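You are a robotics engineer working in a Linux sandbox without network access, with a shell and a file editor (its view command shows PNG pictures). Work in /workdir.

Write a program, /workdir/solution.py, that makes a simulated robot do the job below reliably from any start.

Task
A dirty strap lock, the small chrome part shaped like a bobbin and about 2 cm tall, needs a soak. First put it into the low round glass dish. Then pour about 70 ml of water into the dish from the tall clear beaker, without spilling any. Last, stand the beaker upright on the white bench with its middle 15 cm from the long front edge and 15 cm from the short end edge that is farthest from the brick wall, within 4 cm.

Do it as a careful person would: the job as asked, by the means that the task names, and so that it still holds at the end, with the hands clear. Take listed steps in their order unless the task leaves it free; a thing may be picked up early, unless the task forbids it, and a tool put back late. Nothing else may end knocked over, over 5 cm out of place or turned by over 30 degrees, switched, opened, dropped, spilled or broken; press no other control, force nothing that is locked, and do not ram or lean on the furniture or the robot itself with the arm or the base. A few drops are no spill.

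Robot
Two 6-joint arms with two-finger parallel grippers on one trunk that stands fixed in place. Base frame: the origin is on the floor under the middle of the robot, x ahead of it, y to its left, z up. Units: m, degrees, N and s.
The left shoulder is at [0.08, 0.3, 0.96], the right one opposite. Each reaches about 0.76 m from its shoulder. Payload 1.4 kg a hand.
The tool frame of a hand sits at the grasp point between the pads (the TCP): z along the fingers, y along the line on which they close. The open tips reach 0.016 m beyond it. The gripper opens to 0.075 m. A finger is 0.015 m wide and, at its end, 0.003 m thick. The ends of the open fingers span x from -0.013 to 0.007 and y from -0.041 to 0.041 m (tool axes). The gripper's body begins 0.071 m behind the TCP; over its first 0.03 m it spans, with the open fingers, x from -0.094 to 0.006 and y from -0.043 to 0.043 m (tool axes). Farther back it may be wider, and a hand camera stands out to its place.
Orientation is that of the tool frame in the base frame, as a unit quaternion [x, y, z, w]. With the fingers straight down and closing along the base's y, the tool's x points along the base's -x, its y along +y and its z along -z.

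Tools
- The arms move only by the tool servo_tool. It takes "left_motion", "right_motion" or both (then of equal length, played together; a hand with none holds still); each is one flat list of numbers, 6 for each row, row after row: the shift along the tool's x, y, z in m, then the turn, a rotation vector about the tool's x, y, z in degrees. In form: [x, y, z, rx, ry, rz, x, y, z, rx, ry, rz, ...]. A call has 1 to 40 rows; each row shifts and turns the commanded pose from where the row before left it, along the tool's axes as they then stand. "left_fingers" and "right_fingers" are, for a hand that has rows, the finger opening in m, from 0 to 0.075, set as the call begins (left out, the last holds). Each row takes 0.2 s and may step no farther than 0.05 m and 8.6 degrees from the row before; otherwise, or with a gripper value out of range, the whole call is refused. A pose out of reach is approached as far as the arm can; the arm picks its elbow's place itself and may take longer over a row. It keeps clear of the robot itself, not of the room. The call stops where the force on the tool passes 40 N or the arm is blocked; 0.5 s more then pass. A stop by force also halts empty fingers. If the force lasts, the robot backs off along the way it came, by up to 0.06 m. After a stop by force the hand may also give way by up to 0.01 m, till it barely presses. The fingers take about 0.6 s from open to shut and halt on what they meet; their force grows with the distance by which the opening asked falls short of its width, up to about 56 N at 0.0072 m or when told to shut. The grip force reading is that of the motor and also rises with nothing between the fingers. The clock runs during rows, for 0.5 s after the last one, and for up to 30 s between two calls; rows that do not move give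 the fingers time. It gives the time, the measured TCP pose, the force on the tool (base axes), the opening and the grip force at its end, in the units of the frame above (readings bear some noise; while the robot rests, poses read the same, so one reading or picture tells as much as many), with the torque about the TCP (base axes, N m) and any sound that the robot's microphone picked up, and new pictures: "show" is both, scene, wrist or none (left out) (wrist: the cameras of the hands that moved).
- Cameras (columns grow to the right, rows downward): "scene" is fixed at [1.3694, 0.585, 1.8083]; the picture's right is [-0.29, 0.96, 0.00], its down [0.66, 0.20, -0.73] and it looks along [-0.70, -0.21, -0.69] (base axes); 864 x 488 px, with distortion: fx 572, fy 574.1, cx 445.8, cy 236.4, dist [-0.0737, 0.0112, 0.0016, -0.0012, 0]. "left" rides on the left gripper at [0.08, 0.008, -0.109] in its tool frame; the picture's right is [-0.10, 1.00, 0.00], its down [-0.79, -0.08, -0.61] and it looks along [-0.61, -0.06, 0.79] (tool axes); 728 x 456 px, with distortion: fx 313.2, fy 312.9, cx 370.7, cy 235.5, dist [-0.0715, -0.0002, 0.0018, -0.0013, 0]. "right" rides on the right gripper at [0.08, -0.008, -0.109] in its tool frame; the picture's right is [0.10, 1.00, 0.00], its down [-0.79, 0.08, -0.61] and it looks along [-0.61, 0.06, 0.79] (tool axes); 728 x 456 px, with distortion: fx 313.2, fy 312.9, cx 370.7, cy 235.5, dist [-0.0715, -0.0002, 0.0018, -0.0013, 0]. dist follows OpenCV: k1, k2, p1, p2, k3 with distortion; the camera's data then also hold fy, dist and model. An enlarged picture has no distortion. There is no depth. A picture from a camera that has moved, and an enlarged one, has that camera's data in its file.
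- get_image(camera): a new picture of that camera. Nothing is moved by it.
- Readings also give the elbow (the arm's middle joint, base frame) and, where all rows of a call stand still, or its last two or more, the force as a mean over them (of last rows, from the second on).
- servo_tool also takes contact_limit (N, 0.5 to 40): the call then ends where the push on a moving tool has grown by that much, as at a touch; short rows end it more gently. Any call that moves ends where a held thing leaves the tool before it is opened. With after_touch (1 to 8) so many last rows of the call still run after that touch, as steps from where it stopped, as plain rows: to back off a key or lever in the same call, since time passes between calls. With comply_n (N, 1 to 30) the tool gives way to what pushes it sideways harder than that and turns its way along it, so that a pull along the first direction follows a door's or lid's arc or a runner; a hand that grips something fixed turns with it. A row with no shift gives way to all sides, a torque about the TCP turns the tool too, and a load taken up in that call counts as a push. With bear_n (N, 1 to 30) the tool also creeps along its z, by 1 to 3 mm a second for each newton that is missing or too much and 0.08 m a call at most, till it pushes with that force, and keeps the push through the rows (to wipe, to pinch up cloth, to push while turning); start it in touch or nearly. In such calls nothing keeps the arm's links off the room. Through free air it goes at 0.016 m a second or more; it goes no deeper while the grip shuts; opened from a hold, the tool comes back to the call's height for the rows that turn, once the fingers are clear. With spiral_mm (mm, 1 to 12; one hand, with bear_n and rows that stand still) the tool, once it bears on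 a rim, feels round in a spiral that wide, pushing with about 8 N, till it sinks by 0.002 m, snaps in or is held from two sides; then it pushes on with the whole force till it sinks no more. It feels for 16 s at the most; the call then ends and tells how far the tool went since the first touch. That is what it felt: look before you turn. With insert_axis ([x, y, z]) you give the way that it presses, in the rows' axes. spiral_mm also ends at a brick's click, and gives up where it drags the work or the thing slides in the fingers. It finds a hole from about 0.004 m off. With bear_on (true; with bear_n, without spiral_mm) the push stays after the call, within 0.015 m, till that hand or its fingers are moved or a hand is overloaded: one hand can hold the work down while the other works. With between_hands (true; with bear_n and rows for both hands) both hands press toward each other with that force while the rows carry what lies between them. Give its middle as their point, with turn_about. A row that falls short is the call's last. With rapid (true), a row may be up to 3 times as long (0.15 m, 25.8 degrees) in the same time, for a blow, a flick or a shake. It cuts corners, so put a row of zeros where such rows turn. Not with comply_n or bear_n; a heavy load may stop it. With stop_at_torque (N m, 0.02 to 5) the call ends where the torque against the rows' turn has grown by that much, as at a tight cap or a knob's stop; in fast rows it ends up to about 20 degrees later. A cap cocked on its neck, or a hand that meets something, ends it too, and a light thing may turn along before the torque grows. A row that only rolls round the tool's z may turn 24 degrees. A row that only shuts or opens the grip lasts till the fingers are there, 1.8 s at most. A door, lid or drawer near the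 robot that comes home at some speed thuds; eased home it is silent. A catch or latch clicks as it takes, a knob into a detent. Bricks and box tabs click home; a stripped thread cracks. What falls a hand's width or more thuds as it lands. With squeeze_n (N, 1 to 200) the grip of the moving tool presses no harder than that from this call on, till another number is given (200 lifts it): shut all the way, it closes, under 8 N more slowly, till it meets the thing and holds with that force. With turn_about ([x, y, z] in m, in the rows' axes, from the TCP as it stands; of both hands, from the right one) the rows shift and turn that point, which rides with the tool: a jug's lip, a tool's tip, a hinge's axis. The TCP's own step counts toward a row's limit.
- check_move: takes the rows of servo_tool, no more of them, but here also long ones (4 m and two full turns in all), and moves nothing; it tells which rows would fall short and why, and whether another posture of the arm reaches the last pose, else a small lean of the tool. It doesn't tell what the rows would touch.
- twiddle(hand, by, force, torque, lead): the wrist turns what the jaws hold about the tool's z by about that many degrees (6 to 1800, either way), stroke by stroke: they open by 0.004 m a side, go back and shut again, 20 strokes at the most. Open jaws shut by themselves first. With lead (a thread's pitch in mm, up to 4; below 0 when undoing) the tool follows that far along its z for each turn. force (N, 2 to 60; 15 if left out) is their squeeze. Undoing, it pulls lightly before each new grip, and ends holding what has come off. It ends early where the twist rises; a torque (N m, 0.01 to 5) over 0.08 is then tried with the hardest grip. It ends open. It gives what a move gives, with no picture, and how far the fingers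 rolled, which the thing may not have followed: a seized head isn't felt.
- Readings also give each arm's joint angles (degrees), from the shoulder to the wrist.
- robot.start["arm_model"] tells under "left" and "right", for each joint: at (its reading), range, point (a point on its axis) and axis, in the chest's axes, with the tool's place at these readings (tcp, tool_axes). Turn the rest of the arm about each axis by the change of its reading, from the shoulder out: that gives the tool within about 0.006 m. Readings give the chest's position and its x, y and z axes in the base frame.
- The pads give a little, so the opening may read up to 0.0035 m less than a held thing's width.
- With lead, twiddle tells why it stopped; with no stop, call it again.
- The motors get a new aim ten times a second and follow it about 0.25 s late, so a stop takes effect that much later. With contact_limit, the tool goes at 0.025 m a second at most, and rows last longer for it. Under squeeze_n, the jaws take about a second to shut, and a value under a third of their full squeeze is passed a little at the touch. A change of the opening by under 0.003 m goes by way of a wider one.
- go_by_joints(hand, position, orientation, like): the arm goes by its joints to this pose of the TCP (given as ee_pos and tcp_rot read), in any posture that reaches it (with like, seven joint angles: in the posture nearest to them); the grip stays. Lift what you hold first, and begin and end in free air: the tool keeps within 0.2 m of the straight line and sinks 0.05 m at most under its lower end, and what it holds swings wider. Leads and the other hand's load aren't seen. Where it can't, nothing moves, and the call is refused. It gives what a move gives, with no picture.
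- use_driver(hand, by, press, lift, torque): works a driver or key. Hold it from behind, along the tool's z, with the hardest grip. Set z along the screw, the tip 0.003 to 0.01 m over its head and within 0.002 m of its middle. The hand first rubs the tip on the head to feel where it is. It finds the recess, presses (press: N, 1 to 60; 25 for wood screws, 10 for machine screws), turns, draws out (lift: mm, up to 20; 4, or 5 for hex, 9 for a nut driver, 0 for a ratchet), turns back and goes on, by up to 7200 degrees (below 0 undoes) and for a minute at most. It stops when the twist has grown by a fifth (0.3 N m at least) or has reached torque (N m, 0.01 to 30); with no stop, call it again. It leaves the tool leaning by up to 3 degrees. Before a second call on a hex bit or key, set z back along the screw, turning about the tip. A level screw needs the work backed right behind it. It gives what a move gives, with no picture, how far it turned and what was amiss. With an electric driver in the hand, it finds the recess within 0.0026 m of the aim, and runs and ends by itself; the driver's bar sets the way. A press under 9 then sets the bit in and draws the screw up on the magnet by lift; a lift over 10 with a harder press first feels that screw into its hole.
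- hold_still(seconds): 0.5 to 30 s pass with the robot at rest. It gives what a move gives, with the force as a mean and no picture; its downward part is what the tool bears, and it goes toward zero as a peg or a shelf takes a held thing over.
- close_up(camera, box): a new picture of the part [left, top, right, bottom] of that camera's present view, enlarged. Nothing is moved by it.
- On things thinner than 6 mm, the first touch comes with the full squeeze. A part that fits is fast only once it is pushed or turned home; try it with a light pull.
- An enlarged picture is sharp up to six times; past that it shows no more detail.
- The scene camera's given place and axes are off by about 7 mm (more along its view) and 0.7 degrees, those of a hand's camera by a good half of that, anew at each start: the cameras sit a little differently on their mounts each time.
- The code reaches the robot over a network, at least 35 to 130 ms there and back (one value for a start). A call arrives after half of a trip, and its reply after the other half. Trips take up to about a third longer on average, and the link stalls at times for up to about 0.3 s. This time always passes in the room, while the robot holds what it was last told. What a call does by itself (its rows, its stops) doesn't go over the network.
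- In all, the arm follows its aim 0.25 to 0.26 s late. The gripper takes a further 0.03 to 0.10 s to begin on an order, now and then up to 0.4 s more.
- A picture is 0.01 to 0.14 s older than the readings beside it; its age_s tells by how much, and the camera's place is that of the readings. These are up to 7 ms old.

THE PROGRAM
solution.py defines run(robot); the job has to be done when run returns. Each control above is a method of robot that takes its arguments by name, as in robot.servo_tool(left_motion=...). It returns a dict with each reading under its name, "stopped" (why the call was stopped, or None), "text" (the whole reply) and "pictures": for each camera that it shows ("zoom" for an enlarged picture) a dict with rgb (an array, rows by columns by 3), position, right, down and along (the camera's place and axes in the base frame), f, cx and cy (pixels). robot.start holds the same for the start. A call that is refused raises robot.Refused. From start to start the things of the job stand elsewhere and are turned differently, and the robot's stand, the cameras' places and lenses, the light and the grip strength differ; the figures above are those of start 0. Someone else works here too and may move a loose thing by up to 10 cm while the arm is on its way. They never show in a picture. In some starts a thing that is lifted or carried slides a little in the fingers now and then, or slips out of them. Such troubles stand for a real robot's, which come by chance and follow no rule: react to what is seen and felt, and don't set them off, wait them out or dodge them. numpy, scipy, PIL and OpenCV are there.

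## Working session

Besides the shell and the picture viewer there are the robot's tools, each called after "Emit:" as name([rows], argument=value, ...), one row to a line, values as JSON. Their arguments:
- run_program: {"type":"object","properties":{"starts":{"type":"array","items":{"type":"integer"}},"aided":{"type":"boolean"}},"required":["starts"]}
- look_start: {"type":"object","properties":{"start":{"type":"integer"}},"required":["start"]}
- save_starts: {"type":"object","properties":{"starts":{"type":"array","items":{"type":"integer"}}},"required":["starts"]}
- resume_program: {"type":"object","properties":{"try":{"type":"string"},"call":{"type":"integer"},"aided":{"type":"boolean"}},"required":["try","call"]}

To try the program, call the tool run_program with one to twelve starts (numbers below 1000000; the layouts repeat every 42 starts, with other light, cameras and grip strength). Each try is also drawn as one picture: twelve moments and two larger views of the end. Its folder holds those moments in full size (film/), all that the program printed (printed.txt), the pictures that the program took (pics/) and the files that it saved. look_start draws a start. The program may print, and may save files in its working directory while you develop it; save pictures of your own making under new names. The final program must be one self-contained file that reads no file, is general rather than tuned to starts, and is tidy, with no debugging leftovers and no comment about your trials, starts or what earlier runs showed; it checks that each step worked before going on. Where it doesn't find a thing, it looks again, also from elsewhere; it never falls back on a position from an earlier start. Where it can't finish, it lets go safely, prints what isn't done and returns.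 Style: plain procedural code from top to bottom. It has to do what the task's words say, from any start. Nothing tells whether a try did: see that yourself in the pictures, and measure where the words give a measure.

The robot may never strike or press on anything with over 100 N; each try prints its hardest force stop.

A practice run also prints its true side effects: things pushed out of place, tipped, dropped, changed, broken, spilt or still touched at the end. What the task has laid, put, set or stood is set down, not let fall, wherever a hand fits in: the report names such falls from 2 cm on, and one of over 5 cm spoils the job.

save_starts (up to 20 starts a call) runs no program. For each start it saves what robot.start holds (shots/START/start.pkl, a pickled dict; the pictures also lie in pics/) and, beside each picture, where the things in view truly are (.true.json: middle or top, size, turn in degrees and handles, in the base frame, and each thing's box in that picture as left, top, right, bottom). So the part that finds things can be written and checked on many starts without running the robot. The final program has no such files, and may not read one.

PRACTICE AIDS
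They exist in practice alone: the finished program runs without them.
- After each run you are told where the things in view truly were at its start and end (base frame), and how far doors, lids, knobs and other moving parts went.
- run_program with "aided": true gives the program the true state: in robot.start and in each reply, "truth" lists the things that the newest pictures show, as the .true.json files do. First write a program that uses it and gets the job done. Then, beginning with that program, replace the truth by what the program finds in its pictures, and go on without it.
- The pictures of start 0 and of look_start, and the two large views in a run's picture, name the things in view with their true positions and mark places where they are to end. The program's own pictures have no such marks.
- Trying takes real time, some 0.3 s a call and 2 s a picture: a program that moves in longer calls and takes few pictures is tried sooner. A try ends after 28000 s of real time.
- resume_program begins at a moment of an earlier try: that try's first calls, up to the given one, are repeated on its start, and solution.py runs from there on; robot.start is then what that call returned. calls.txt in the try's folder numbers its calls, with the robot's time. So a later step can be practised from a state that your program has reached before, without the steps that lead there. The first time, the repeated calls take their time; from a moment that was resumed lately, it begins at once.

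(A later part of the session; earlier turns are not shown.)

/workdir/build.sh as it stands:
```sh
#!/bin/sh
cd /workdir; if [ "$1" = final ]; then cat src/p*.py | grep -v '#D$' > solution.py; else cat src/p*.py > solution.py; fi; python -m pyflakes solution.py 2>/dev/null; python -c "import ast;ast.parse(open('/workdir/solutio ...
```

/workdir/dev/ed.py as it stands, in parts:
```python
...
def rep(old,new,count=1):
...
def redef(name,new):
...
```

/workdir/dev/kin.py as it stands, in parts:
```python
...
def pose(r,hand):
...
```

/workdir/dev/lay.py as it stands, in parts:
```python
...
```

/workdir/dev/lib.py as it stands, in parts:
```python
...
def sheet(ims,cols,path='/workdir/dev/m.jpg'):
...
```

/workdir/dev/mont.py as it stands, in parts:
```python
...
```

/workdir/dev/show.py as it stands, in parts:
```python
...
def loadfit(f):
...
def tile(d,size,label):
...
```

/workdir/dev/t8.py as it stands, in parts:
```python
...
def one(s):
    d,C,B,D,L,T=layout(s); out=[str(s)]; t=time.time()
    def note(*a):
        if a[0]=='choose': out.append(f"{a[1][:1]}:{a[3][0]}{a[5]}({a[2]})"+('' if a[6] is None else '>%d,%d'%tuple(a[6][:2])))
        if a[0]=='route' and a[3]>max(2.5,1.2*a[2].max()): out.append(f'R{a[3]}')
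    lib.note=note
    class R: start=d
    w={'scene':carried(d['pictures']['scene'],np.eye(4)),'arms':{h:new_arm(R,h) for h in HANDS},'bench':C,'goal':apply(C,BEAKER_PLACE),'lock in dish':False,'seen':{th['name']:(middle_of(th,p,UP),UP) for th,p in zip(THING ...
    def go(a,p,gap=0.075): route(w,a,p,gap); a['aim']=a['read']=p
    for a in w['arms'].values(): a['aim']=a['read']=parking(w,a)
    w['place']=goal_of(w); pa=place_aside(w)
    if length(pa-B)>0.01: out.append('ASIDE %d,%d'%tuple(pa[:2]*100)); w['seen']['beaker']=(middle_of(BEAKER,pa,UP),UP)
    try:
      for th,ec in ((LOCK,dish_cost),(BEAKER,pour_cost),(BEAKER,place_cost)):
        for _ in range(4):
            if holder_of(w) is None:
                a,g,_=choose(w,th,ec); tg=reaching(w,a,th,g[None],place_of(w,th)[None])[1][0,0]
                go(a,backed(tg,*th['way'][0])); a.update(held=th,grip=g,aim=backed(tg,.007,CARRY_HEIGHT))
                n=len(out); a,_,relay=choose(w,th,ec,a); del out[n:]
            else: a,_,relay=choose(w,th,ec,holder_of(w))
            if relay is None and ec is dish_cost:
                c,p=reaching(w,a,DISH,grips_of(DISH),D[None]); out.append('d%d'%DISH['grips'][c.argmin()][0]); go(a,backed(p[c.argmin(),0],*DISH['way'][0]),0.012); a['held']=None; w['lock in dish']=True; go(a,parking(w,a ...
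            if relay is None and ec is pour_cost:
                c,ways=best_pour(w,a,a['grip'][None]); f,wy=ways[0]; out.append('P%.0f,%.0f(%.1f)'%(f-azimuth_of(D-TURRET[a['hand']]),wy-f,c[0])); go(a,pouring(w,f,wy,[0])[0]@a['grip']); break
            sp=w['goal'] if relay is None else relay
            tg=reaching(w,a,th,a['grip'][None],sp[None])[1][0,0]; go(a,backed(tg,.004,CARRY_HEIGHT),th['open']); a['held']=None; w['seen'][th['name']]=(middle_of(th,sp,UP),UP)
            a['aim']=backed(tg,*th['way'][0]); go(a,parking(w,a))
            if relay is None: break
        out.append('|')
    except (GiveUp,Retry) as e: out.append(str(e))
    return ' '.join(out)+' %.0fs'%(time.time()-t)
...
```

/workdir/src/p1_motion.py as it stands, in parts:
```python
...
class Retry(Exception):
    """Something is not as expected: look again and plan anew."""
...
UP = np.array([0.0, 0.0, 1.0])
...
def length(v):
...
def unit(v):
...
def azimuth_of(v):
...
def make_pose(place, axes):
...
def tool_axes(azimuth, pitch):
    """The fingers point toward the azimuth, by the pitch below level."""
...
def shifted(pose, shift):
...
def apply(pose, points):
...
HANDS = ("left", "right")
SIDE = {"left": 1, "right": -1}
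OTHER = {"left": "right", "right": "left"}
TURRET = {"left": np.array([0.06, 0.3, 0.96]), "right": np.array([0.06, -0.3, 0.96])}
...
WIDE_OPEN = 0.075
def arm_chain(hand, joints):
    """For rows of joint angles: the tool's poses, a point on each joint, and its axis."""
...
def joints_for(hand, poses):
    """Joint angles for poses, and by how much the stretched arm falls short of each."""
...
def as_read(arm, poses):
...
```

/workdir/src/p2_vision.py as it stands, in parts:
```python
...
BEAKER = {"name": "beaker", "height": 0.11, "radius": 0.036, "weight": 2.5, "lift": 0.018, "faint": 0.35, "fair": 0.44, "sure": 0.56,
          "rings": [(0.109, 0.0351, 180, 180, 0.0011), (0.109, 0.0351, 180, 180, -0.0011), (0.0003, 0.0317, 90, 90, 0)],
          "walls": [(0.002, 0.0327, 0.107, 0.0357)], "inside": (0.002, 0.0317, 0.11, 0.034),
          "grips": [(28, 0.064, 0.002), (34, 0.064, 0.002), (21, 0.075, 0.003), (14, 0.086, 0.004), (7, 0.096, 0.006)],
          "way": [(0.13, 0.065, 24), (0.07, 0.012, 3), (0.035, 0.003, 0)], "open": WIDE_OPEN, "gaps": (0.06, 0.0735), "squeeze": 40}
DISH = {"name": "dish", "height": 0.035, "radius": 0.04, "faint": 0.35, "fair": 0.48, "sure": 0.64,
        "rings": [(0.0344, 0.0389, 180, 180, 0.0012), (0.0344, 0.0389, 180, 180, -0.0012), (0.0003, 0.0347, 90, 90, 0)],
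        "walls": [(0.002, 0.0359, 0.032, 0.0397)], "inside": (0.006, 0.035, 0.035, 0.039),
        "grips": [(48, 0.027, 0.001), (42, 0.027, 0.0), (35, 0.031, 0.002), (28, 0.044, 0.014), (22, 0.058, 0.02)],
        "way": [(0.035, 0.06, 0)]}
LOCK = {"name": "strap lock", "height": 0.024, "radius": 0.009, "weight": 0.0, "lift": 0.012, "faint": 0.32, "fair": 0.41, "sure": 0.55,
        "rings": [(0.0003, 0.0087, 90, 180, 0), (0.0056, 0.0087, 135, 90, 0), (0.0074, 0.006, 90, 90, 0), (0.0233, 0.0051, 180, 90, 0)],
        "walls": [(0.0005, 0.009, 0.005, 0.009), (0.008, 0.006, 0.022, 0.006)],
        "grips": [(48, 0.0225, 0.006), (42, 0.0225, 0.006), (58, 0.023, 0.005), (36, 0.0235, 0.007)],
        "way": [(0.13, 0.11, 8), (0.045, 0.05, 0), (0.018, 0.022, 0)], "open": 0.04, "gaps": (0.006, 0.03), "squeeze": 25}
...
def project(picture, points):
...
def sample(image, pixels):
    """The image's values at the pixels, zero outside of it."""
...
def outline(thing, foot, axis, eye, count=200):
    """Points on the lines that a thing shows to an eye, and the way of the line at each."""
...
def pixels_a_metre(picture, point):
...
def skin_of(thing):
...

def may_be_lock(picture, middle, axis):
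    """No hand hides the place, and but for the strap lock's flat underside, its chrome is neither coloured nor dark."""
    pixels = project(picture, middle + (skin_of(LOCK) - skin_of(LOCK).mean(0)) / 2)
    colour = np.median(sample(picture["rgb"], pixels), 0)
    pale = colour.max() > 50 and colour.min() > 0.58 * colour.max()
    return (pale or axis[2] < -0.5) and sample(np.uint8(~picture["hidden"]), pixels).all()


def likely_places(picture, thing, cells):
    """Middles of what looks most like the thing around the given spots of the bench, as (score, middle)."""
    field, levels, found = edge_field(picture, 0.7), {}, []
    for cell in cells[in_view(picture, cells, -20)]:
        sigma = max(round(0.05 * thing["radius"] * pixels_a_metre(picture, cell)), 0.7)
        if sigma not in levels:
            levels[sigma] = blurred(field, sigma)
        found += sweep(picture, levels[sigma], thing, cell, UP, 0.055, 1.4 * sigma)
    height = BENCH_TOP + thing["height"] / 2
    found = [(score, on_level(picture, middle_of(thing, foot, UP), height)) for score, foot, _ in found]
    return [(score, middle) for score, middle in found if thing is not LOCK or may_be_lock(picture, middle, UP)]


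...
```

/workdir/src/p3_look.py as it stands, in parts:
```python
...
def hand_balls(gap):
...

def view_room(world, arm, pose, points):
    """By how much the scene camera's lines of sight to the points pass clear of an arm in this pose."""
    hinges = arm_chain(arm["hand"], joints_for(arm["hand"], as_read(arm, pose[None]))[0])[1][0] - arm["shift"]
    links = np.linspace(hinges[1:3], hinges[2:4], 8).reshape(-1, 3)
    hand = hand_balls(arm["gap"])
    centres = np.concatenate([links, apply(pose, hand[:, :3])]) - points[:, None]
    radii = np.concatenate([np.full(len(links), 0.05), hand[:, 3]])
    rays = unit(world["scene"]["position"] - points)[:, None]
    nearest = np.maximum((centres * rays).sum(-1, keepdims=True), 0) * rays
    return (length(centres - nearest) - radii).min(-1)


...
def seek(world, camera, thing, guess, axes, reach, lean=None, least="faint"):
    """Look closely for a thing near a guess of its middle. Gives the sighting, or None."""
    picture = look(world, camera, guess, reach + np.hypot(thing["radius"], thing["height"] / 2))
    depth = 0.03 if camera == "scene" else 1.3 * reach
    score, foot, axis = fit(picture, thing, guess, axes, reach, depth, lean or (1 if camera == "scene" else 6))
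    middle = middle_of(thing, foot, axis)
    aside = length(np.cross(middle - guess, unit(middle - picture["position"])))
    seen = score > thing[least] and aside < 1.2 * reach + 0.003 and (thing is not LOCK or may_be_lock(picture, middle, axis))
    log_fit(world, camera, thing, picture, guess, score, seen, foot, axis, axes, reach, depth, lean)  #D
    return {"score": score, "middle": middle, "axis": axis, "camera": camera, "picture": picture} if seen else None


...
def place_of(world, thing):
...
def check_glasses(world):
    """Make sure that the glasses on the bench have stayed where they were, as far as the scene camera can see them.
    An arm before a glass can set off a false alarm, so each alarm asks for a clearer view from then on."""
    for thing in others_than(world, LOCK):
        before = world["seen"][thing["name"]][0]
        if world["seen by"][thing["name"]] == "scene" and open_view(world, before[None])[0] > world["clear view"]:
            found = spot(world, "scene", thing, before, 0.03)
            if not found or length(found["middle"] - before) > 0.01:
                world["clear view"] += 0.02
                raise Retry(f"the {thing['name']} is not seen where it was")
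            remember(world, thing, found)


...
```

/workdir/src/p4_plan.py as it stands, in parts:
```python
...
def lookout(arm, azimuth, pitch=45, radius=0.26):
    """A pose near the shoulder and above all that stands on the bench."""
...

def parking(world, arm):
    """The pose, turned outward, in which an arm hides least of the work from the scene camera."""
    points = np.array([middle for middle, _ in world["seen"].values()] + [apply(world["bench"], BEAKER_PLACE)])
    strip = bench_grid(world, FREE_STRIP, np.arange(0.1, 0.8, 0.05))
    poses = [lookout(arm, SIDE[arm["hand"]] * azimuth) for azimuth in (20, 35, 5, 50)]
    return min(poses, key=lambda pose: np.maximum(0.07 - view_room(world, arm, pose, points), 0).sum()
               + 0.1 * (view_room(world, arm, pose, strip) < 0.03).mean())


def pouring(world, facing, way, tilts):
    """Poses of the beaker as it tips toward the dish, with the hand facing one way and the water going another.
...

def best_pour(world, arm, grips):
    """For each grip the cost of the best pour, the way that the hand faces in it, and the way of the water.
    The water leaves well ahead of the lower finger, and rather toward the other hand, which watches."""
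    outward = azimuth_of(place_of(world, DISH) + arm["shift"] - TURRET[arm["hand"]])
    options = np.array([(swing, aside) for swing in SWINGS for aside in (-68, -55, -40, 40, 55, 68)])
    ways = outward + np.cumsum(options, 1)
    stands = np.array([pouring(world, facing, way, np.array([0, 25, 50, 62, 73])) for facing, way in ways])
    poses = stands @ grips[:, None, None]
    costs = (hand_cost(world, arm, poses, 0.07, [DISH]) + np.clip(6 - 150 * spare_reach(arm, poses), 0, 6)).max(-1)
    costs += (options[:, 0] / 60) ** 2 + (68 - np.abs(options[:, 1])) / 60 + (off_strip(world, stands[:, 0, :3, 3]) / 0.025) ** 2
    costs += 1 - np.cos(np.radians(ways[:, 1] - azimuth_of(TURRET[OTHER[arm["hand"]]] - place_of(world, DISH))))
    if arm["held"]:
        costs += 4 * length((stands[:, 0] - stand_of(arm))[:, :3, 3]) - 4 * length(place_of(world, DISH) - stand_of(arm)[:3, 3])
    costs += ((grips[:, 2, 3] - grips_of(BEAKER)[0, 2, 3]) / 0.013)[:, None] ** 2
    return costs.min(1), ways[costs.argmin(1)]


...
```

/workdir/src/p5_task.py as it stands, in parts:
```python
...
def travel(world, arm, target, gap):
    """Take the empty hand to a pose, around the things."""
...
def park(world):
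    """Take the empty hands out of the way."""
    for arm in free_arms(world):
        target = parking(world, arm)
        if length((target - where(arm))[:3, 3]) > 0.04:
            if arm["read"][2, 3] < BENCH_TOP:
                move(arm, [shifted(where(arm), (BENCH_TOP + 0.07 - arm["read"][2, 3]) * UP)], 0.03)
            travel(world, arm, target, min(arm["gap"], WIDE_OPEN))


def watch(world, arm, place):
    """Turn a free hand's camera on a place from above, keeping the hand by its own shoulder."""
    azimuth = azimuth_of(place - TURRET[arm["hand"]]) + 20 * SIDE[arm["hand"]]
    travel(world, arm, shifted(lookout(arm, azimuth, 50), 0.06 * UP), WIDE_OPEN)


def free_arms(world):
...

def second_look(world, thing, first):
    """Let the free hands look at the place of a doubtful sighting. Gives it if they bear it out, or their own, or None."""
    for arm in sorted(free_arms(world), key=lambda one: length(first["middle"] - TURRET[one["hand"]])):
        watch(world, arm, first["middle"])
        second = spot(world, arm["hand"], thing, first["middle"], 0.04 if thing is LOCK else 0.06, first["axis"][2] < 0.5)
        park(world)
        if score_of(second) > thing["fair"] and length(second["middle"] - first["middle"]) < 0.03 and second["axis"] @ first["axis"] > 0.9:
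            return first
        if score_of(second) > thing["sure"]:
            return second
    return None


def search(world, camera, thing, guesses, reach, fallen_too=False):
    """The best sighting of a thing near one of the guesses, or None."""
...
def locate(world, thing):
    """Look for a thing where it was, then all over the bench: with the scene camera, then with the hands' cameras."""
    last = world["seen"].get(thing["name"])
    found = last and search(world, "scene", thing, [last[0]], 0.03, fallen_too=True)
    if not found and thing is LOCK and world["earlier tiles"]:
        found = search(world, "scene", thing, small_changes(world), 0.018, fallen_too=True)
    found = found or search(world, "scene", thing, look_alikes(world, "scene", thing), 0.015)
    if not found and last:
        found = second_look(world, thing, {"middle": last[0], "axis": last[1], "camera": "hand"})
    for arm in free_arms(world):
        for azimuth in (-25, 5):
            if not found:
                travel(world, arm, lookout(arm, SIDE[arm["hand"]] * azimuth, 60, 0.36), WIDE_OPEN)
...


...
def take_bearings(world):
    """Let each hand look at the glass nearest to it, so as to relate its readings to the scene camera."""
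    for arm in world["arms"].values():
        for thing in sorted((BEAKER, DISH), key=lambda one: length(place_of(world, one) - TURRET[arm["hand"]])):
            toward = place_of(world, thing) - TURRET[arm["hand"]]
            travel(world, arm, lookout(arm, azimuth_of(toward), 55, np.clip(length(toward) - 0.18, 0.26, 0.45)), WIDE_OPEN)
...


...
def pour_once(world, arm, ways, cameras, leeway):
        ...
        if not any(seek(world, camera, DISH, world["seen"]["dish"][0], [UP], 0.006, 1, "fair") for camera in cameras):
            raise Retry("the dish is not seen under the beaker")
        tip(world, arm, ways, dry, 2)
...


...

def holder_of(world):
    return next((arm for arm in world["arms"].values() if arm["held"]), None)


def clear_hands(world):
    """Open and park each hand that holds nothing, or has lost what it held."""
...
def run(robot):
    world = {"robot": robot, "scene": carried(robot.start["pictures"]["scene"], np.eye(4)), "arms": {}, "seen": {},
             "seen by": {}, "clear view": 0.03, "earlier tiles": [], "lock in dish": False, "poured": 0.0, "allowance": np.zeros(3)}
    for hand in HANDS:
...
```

```bash
cd /workdir/dev && python - <<'E'
from ed import *
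redef('view_room','''
def sight_room(eye, points, centres, radii):
    """By how much the lines of sight from an eye to the points pass clear of the balls."""
    centres, rays = centres[..., None, :, :] - points[:, None], unit(eye - points)[:, None]
    nearest = np.maximum((centres * rays).sum(-1, keepdims=True), 0) * rays
    return (length(centres - nearest) - radii).min(-1)


def view_room(world, arm, pose, points):
    """By how much the scene camera's lines of sight to the points pass clear of an arm in this pose."""
    hinges = arm_chain(arm["hand"], joints_for(arm["hand"], as_read(arm, pose[None]))[0])[1][0] - arm["shift"]
    links = np.linspace(hinges[1:3], hinges[2:4], 8).reshape(-1, 3)
    hand = hand_balls(arm["gap"])
    centres = np.concatenate([links, apply(pose, hand[:, :3])])
    return sight_room(world["scene"]["position"], points, centres, np.concatenate([np.full(len(links), 0.05), hand[:, 3]]))
''')
rep('''def parking(world, arm):''','''def watching(arm, place):
    """The pose in which a free hand's camera looks on a place from above, with the hand by its own shoulder."""
    return shifted(lookout(arm, azimuth_of(place - TURRET[arm["hand"]]) + 20 * SIDE[arm["hand"]], 50), 0.06 * UP)


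def parking(world, arm):''')
rep('''def best_pour(world, arm, grips):''','''def dish_shown(world, arm, stands, grips):
    """The shares of the dish that the scene camera and the other hand see past the beaker and the hand that holds it."""
    watcher, dish, hand = world["arms"][OTHER[arm["hand"]]], place_of(world, DISH), hand_balls(0.07)
    glass = np.outer([0.025, 0.055, 0.085], UP)
    centres = np.array([apply(stands, np.concatenate([apply(grip, hand[:, :3]), glass])) for grip in grips])
    radii = np.concatenate([hand[:, 3], np.full(len(glass), BEAKER["radius"])])
    eyes = world["scene"]["position"], apply(watching(watcher, dish), watcher["lens"]["position"])
    return np.array([(sight_room(eye, dish + skin_of(DISH), centres, radii) > 0).mean(-1) for eye in eyes])


def best_pour(world, arm, grips):''')
redef('watch','''
def watch(world, arm, place):
    travel(world, arm, watching(arm, place), WIDE_OPEN)
''')
E
cat > t20.py <<'E'
from show import *
import re,os
rows=[]
for r in sorted(glob.glob('/workdir/runs/02[3-9]_start*')):
    L=open(r+'/log.txt').read().split('\n'); idx=[i for i,l in enumerate(L) if re.match(r'[\d.]+ pour ',l)]
    if not idx: continue
    i=idx[-1]; hand=L[i-1].split()[4]; f,a=map(float,L[i].split()[2:4])
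    g=[float(x) for x in re.search(r'\[(.*?)\]',L[i-1]).group(1).split()]; pitch=float(L[i-1].split(']')[1].split()[0])
    sc={'scene':[],'hand':[]}; wv={'scene':[],'hand':[]}; n0=None
    for l in L[i:]:
        m=re.match(r'[\d.]+ #(\d+) (\w+) dish ([\d.]+)/',l)
        if m:
            sc['scene' if m[2]=='scene' else 'hand'].append(float(m[3]))
            if m[2]=='scene' and n0 is None: n0=int(m[1])
        if 'water' in l and 'beaker' in l: break
    if n0 is None: continue
    d=loadfit(f'{r}/fits/{n0:03d}.pkl')
    arms={h:{'hand':h,'shift':np.zeros(3),'lens':{'position':np.array([0.08,0,-0.109])}} for h in HANDS}
    w={'scene':d['picture'],'arms':arms,'seen':{'dish':(d['middle'],UP)}}
    s=dish_shown(w,arms[hand],pouring(w,f,f+a,np.array([0,62])),make_pose(np.array(g)/1000,tool_axes(0,pitch))[None])[:,0]
    st=int(r.split('start')[1])
    rows.append((s[:,1].max(),f"{r[-12:]:12} L{st%42:<2} {hand[0]} a={a:4.0f} scene {s[0,0]:.2f} {s[0,1]:.2f} score {np.median(sc['scene']):.2f} | hand {s[1,0]:.2f} {s[1,1]:.2f} first {(sc['hand'] or [0])[0]:.2f} med {np.median(sc['hand'] or [0]):.2f}"))
for r in sorted(rows): print(r[1])
E
python t20.py
```

```text
029_start188 L20 r a= -40 scene 0.46 0.25 score 0.32 | hand 0.29 0.25 first 0.31 med 0.42
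029_start179 L11 r a= -40 scene 0.25 0.33 score 0.32 | hand 0.21 0.33 first 0.27 med 0.23
028_start128 L2  l a=  68 scene 0.04 0.12 score 0.18 | hand 0.58 0.42 first 0.72 med 0.44
s/023_start8 L8  r a= -68 scene 1.00 0.29 score 0.11 | hand 0.50 0.46 first 0.57 med 0.59
028_start134 L8  r a= -68 scene 1.00 0.54 score 0.42 | hand 0.58 0.46 first 0.63 med 0.53
s/023_start2 L2  l a=  68 scene 1.00 0.67 score 0.73 | hand 0.58 0.46 first 0.71 med 0.69
/023_start20 L20 r a= -40 scene 1.00 0.92 score 0.67 | hand 0.33 0.25 first 0.45 med 0.54
025_start110 L26 l a=  68 scene 1.00 0.92 score 0.74 | hand 0.58 0.46 first 0.72 med 0.61
026_start120 L36 r a= -55 scene 1.00 0.92 score 0.62 | hand 0.33 0.33 first 0.51 med 0.36
025_start104 L20 r a= -40 scene 1.00 0.96 score 0.73 | hand 0.33 0.25 first 0.38 med 0.40
/023_start11 L11 r a=  40 scene 1.00 0.75 score 0.70 | hand 1.00 1.00 first 0.70 med 0.73
/023_start12 L12 l a= -55 scene 0.67 0.12 score 0.33 | hand 1.00 1.00 first 0.74 med 0.72
/023_start14 L14 r a=  55 scene 1.00 0.29 score 0.40 | hand 1.00 1.00 first 0.70 med 0.69
/023_start26 L26 l a= -68 scene 1.00 0.88 score 0.68 | hand 1.00 1.00 first 0.70 med 0.70
/023_start33 L33 r a=  68 scene 0.12 0.38 score 0.32 | hand 1.00 1.00 first 0.70 med 0.70
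/024_start12 L12 l a= -55 scene 0.67 0.08 score 0.77 | hand 1.00 1.00 first 0.73 med 0.70
/025_start99 L15 l a= -40 scene 1.00 0.83 score 0.77 | hand 1.00 1.00 first 0.75 med 0.70
025_start101 L17 l a= -68 scene 0.46 0.21 score 0.43 | hand 1.00 1.00 first 0.75 med 0.71
025_start102 L18 r a=  55 scene 1.00 0.17 score 0.24 | hand 1.00 1.00 first 0.69 med 0.69
025_start103 L19 l a= -55 scene 1.00 0.96 score 0.74 | hand 1.00 1.00 first 0.77 med 0.67
025_start107 L23 r a=  68 scene 0.50 0.17 score 0.32 | hand 1.00 1.00 first 0.70 med 0.67
025_start108 L24 l a= -40 scene 0.33 0.17 score 0.43 | hand 1.00 1.00 first 0.77 med 0.68
025_start109 L25 l a= -55 scene 1.00 0.79 score 0.59 | hand 1.00 1.00 first 0.76 med 0.72
025_start111 L27 r a=  40 scene 0.88 0.17 score 0.03 | hand 1.00 1.00 first 0.75 med 0.72
025_start112 L28 r a=  40 scene 1.00 0.38 score 0.60 | hand 1.00 1.00 first 0.71 med 0.72
025_start113 L29 r a=  55 scene 0.79 0.46 score 0.45 | hand 1.00 1.00 first 0.72 med 0.71
026_start118 L34 r a=  40 scene 1.00 0.04 score 0.05 | hand 1.00 1.00 first 0.72 med 0.72
026_start121 L37 l a= -40 scene 1.00 0.92 score 0.74 | hand 1.00 1.00 first 0.73 med 0.69
026_start122 L38 r a=  40 scene 1.00 0.79 score 0.71 | hand 1.00 1.00 first 0.68 med 0.68
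027_start116 L32 l a= -55 scene 1.00 0.75 score 0.67 | hand 1.00 1.00 first 0.75 med 0.69
027_start118 L34 r a=  40 scene 1.00 0.08 score 0.14 | hand 1.00 1.00 first 0.75 med 0.73
027_start123 L39 l a= -55 scene 1.00 0.75 score 0.69 | hand 1.00 1.00 first 0.78 med 0.73
027_start124 L40 l a= -55 scene 1.00 0.92 score 0.76 | hand 1.00 1.00 first 0.82 med 0.72
027_start125 L41 l a= -55 scene 1.00 0.71 score 0.71 | hand 1.00 1.00 first 0.76 med 0.68
028_start126 L0  l a= -68 scene 0.92 0.58 score 0.77 | hand 1.00 1.00 first 0.79 med 0.67
028_start129 L3  r a=  40 scene 1.00 0.50 score 0.55 | hand 1.00 1.00 first 0.73 med 0.68
028_start131 L5  r a=  40 scene 0.46 0.12 score 0.06 | hand 1.00 1.00 first 0.73 med 0.72
028_start133 L7  r a=  68 scene 0.62 0.21 score 0.17 | hand 1.00 1.00 first 0.74 med 0.63
028_start136 L10 l a= -55 scene 0.33 0.29 score 0.28 | hand 1.00 1.00 first 0.76 med 0.69
028_start139 L13 l a= -55 scene 1.00 0.33 score 0.34 | hand 1.00 1.00 first 0.76 med 0.72
028_start148 L22 r a=  68 scene 1.00 1.00 score 0.69 | hand 1.00 1.00 first 0.69 med 0.72
028_start157 L31 r a=  40 scene 0.92 0.46 score 0.62 | hand 1.00 1.00 first 0.75 med 0.71
028_start159 L33 r a=  68 scene 1.00 0.62 score 0.72 | hand 1.00 1.00 first 0.68 med 0.69
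029_start169 L1  r a=  40 scene 1.00 0.96 score 0.64 | hand 1.00 1.00 first 0.73 med 0.73
029_start171 L3  l a= -55 scene 1.00 0.92 score 0.70 | hand 1.00 1.00 first 0.77 med 0.62
029_start172 L4  l a= -40 scene 1.00 0.88 score 0.70 | hand 1.00 1.00 first 0.69 med 0.68
029_start174 L6  l a= -55 scene 1.00 0.79 score 0.73 | hand 1.00 1.00 first 0.77 med 0.70
029_start177 L9  r a=  55 scene 1.00 0.08 score 0.10 | hand 1.00 1.00 first 0.68 med 0.72
029_start180 L12 l a= -55 scene 0.88 0.25 score 0.35 | hand 1.00 1.00 first 0.75 med 0.70
029_start184 L16 l a= -55 scene 1.00 0.92 score 0.64 | hand 1.00 1.00 first 0.76 med 0.64
029_start189 L21 l a= -40 scene 1.00 0.79 score 0.72 | hand 1.00 1.00 first 0.81 med 0.72
029_start194 L26 l a= -68 scene 1.00 0.92 score 0.72 | hand 1.00 1.00 first 0.76 med 0.74
029_start198 L30 r a=  40 scene 0.96 0.04 score 0.01 | hand 1.00 1.00 first 0.76 med 0.69
s/023_start0 L0  l a= -68 scene 1.00 0.67 score 0.76 | hand 1.00 1.00 first 0.78 med 0.72
s/023_start4 L4  l a= -40 scene 1.00 0.96 score 0.72 | hand 1.00 1.00 first 0.72 med 0.71
s/023_start6 L6  l a= -55 scene 1.00 0.96 score 0.73 | hand 1.00 1.00 first 0.74 med 0.68
s/023_start9 L9  r a=  55 scene 1.00 0.21 score 0.18 | hand 1.00 1.00 first 0.71 med 0.73
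s/024_start4 L4  l a= -40 scene 1.00 0.96 score 0.72 | hand 1.00 1.00 first 0.71 med 0.65
s/024_start9 L9  r a=  55 scene 1.00 0.04 score 0.75 | hand 1.00 1.00 first 0.73 med 0.72
```

```bash
cd /workdir/dev && cat > t21.py <<'E'
from show import *
import re,os
from multiprocessing import Pool
def one(r):
    out=[]
    for l in open(r+'/log.txt'):
        m=re.match(r'[\d.]+ #(\d+) (\w+) (dish|beaker) ([\d.]+)/([\d.]+)',l)
        if not m or float(m[4])<0.35: continue
        try: d=loadfit(f'{r}/fits/{int(m[1]):03d}.pkl')
        except Exception: continue
        p=d['picture']; u=project(p,outline(d['thing'],d['foot'],d['axis'],p['position'])[0])
        sh=sample(np.float32(~p['hidden']),u)>0.5
        g=p['rgb'].max(2); k=max(3,int(0.003*pixels_a_metre(p,d['foot']))); v=sample(cv2.erode(g,np.ones((k,k),np.uint8)),u)
        dark=(v[sh]<0.35*np.percentile(g,90)).mean()
        out.append((r[-12:].split('/')[-1],int(m[1]),m[2],m[3],float(m[4]),float(m[5]),dark,r))
    return out
with Pool(2) as P: R=sum(P.map(one,sorted(glob.glob('/workdir/runs/02[5-9]_start*'))),[])
pickle.dump(R,open('t21.pkl','wb'))
for name in ('dish','beaker'):
    for cam in ('scene','hand'):
        S=[r for r in R if r[3]==name and (r[2]=='scene')==(cam=='scene')]
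        print(name,cam,len(S),np.histogram([r[6] for r in S],np.arange(0,1.01,.1))[0])
S=sorted([r for r in R if r[3]=='dish'],key=lambda r:-r[6])[:70]
sheet([tile(loadfit(f'{r[7]}/fits/{r[1]:03d}.pkl'),170,f'{r[4]:.2f} k{r[6]:.2f} {r[2][0]}') for r in S],10)
E
time python t21.py
```

```text
dish scene 1285 [1171   84   10   14    4    0    0    0    1    1]
dish hand 715 [516 125  39  11   6  11   1   4   2   0]
beaker scene 876 [694  76  60  21   9   4   5   1   2   4]
beaker hand 1167 [450 348 176 122  50  14   6   1   0   0]
real	0m54.969s
user	1m21.628s
sys	0m2.784s
```

View /workdir/dev/m.jpg

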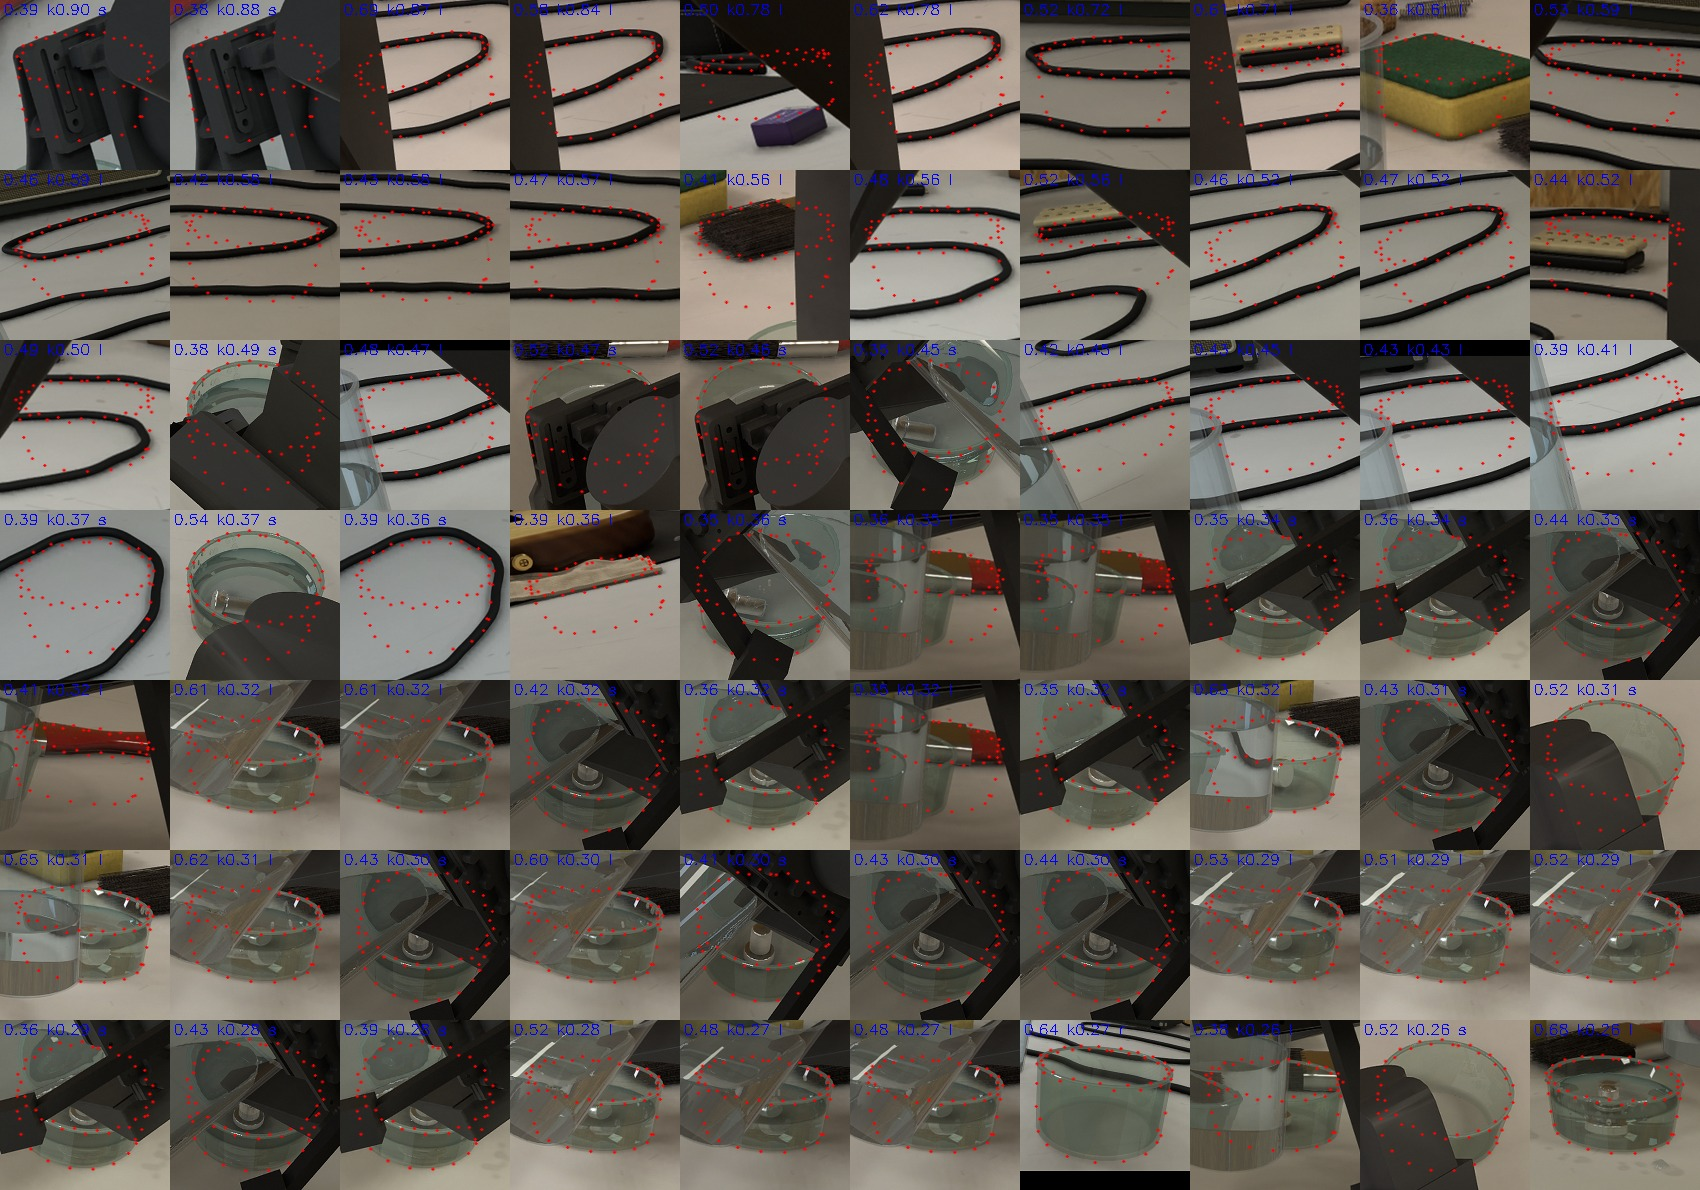

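```bash
cd /workdir/dev && python - <<'E'
import pickle
R=pickle.load(open('t21.pkl','rb')); S=sorted([r for r in R if r[3]=='dish'],key=lambda r:-r[6]); print(S[69][:3])
from ed import *
redef('may_be_lock','''
def may_be(picture, thing, middle, axis):
    """Whether the colours allow for the thing. The dish's outline isn't black, as a loop of cable is. No hand
    hides the strap lock, and but for its flat underside, its chrome is neither coloured nor dark."""
    shown = np.uint8(~picture["hidden"])
    if thing is DISH:
        pixels = project(picture, outline(DISH, middle - axis * DISH["height"] / 2, axis, picture["position"])[0])
        brightness, width = picture["rgb"].max(2), int(np.clip(0.003 * pixels_a_metre(picture, middle), 3, 30))
        dark = sample(cv2.erode(brightness, np.ones((width, width))), pixels) < 0.35 * np.percentile(brightness[::4, ::4], 90)
        return (sample(shown, pixels) * (dark - 0.35)).sum() <= 0
    if thing is LOCK:
        pixels = project(picture, middle + (skin_of(LOCK) - skin_of(LOCK).mean(0)) / 2)
        colour = np.median(sample(picture["rgb"], pixels), 0)
        pale = colour.max() > 50 and colour.min() > 0.58 * colour.max()
        return (pale or axis[2] < -0.5) and sample(shown, pixels).all()
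    return True
''')
rep('if thing is not LOCK or may_be_lock(picture, middle, UP)]','if may_be(picture, thing, middle, UP)]')
rep('(thing is not LOCK or may_be_lock(picture, middle, axis))','may_be(picture, thing, middle, axis)')
rep('''    costs += 1 - np.cos(np.radians(ways[:, 1] - azimuth_of(TURRET[OTHER[arm["hand"]]] - place_of(world, DISH))))
''','''    to_scene, to_hand = dish_shown(world, arm, stands[:, 3], grips)
    costs += 2 * (1 - to_hand) + 20 * (1 + 3 * world["alarms"]) * (1 - np.maximum(to_scene, to_hand)) ** 3
''')
rep('and rather toward the other hand, which watches."""','and the scene camera or, better, the other hand sees the dish."""')
rep('> world["clear view"]:','> 0.03 + 0.02 * world["alarms"]:')
rep('world["clear view"] += 0.02','world["alarms"] += 1')
rep('"clear view": 0.03','"alarms": 0')
rep('''            raise Retry("the dish is not seen under the beaker")''','''            world["alarms"] += 1
            raise Retry("the dish is not seen under the beaker")''')
rep('''    """Look for a thing where it was, then all over the bench: with the scene camera, then with the hands' cameras."""''','''    """Look for a thing where it was, then all over the bench: with the scene camera, then, if both are free, with the hands."""''')
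rep('''    for arm in free_arms(world):
        for azimuth in (-25, 5):
            if not found:''','''    for arm in world["arms"].values():
        for azimuth in (-25, 5):
            if not found and not holder_of(world):''')
rep('''def holder_of(world):
    return next((arm for arm in world["arms"].values() if arm["held"]), None)


''','')
rep('''def second_look(''','''def holder_of(world):
    return next((arm for arm in world["arms"].values() if arm["held"]), None)


def second_look(''')
s=open('t8.py').read()
s=s.replace('CARRY_HEIGHT',"th['lift']").replace("'lock in dish':False,","'lock in dish':False,'alarms':0,").replace("    def go(a","    for a in w['arms'].values(): a['lens']={'position':np.array([0.08,0,-0.109])}\n    def go(a")
s=s.replace("out.append('P%.0f,%.0f(%.1f)'%(f-azimuth_of(D-TURRET[a['hand']]),wy-f,c[0]));","out.append('P%.0f,%.0f(%.1f)'%(f-azimuth_of(D-TURRET[a['hand']]),wy-f,c[0])); out.append('v%.2f,%.2f'%tuple(dish_shown(w,a,pouring(w,f,wy,np.array([62])),a['grip'][None]).ravel()));")
open('t8.py','w').write(s)
E
time python t8.py "range(42)"
```

```text
('025_start102', 95, 'left')
0 s:l42(2.7) d35 | b:l28(8.1) P-12,-68(4.7) v0.67,1.00 | b:l28(5.2)>59,15 b:r14(1.8) R4.9 | 3s
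1 s:r42(1.2) d48 | b:r21(4.7) P36,40(3.1) v0.54,1.00 R2.7 | b:r21(0.1) | 3s
2 s:l48(4.0) d28 | b:l14(12.1) P-12,-68(8.0) v1.00,1.00 | b:l14(3.7)>54,7 b:r28(0.1) | 3s
3 s:l48(0.8) d48 | b:l28(5.1)>50,13 b:r28(1.8) P24,40(2.1) v0.92,1.00 | b:r28(0.0) | 4s
4 s:l48(0.8) d48 | b:l28(2.0) P-24,-40(1.4) v0.96,1.00 | b:l28(0.2) | 3s
5 s:r48(0.8) d48 | b:l28(5.0)>47,15 b:r28(1.7) P24,40(2.1) v0.04,1.00 | b:r28(0.0) | 4s
6 s:l48(6.1) d42 | b:l21(5.2) P-24,-55(3.7) v0.96,1.00 | b:l21(0.4) | 3s
7 s:l36(6.6) d42 | b:r21(5.9) P12,68(5.4) v0.62,1.00 | b:r21(0.1) | 3s
8 s:l48(7.5) d22 | b:l28(13.1)>56,15 b:r14(9.7) P12,68(8.4) v0.25,1.00 | b:r14(0.2) | 4s
9 s:r48(1.2) d42 | b:r21(5.6) P24,55(4.4) v0.08,1.00 | b:r21(0.1) | 3s
10 s:l42(1.2) d48 | b:l28(6.2) P-24,-55(2.7) v0.96,1.00 | b:l28(3.4)>48,15 b:r28(0.2) | 4s
11 s:r48(0.8) d48 | b:l28(5.2)>48,12 b:r28(1.9) P36,40(2.3) v0.75,1.00 | b:r28(0.0) | 4s
12 s:l48(1.3) d42 | b:l21(5.0) P-24,-55(3.6) v0.08,1.00 | b:l21(0.1) | 3s
13 s:r48(0.9) d48 | b:l28(6.2) P-24,-55(2.8) v0.83,1.00 | b:l28(3.3)>48,12 b:r28(0.1) | 3s
14 s:r48(0.8) d48 | b:l28(6.7)>48,12 b:r28(3.2) P12,55(3.4) v0.17,1.00 | b:r28(0.1) | 4s
15 ASIDE 56,42 s:l42(1.0) d48 | b:l21(4.7) P-36,-40(2.3) v0.88,1.00 | b:l21(1.0) R3.0 | 3s
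16 s:l48(1.3) d42 | b:l21(5.2) P-24,-55(3.6) v0.42,1.00 | b:l21(0.4) | 3s
17 s:l42(2.4) d35 | b:l21(6.9) P-12,-68(4.6) v0.33,1.00 | b:l21(1.0) | 3s
18 s:r48(1.0) d48 | b:l28(6.6)>51,10 b:r28(3.2) P24,55(3.6) v0.42,1.00 | b:r28(0.0) | 3s
19 s:l48(1.4) d42 | b:l28(7.1) P-24,-55(3.7) v0.92,1.00 | b:l28(3.6)>54,8 b:r28(0.1) | 4s
20 s:r48(0.8) d48 | b:l7(9.8)>57,2 b:r28(3.2) P-36,-40(3.1) v0.92,0.25 | b:r28(0.0) | 3s
21 s:l48(0.8) d48 | b:l21(4.0) P-36,-40(2.3) v0.92,1.00 | b:l21(0.4) | 3s
22 s:l36(7.3) d22 | b:l7(18.7)>63,2 b:r21(6.5) P12,68(5.4) v0.96,1.00 R6.9 | b:r21(0.4) | 4s
23 s:l48(4.3) d22 | b:r14(7.3) P12,68(5.9) v0.38,1.00 | b:r14(0.2) | 3s
24 s:l42(1.6) d48 R4.0 | b:l28(1.7) P-24,-40(1.2) v0.71,1.00 | b:l28(0.0) | 3s
25 s:l48(0.9) d48 | b:l21(5.1) P-12,-55(3.5) v0.88,1.00 | b:l21(0.4) | 3s
26 s:l36(7.0) d22 | b:l7(16.4) P-12,-68(11.7) v0.83,1.00 | b:l7(4.2)>54,7 b:r28(0.1) | 3s
27 s:l48(0.8) d48 | b:r28(1.9) P24,40(2.1) v0.29,1.00 | b:r28(0.0) | 3s
28 s:l48(1.8) d42 | b:l28(5.5)>54,7 b:r28(1.9) P36,40(2.3) v0.00,1.00 | b:r28(0.0) | 3s
29 s:r36(1.9) d48 | b:l28(6.8)>48,13 b:r28(3.3) P24,55(3.6) v0.46,1.00 | b:r28(0.1) | 4s
30 s:l48(1.1) d48 | b:r28(2.1) P36,40(2.3) v0.50,1.00 | b:r28(0.0) | 3s
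31 s:l42(1.6) d48 | b:l28(5.3)>48,12 b:r28(1.9) P36,40(2.3) v0.04,1.00 | b:r28(0.0) | 4s
32 s:l48(1.9) d35 | b:l21(6.2) P0,-68(4.5) v0.83,1.00 | b:l21(0.4) | 3s
33 s:r48(3.3) d28 | b:r7(11.5) P12,68(8.2) v0.46,1.00 | b:r7(0.7) | 3s
34 s:l48(1.4) d42 | b:l14(8.4)>54,10 b:r28(3.2) P12,55(3.5) v0.25,1.00 R6.5 | b:r28(0.0) | 3s
35 s:l36(328799.3)>58,-4 no way was found to move the strap lock within the arms' reach 1s
36 s:r36(2.2) d42 | b:l21(7.8)>54,7 b:r28(3.2) P24,55(3.6) v0.00,1.00 | b:r28(0.0) | 4s
37 s:l42(1.8) d48 R4.1 | b:l21(3.9) P-24,-40(2.2) v0.96,1.00 | b:l21(0.4) | 3s
38 s:l48(1.0) d48 | b:l21(4.6) P-36,-40(2.3) v0.83,1.00 | b:l21(0.9) R3.3 | 3s
39 s:l48(1.1) d48 | b:l21(4.5) P-36,-40(2.9) v0.92,1.00 | b:l21(0.4) | 3s
40 s:l48(0.9) d48 | b:l21(4.0) P-36,-40(2.3) v0.71,1.00 | b:l21(0.4) | 3s
41 s:l48(1.9) d42 | b:l21(6.8) P0,-68(4.5) v0.21,1.00 | b:l21(1.0) | 3s
real	1m7.087s
user	1m52.430s
sys	0m18.818s
```

```bash
cd /workdir && python dev/mont.py dev/m.jpg 4 420 runs/029_start*/end.jpg && cat > src/p7_hook.py <<'E'
_ds = dish_shown  #D
def dish_shown(world, arm, stands, grips):  #D
    s = _ds(world, arm, stands, grips)  #D
    return s if world["alarms"] else np.array([0 * s[0] + 1, s[1]])  #D
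E
./build.sh; rm src/p7_hook.py
```

```text
1517 solution.py
```

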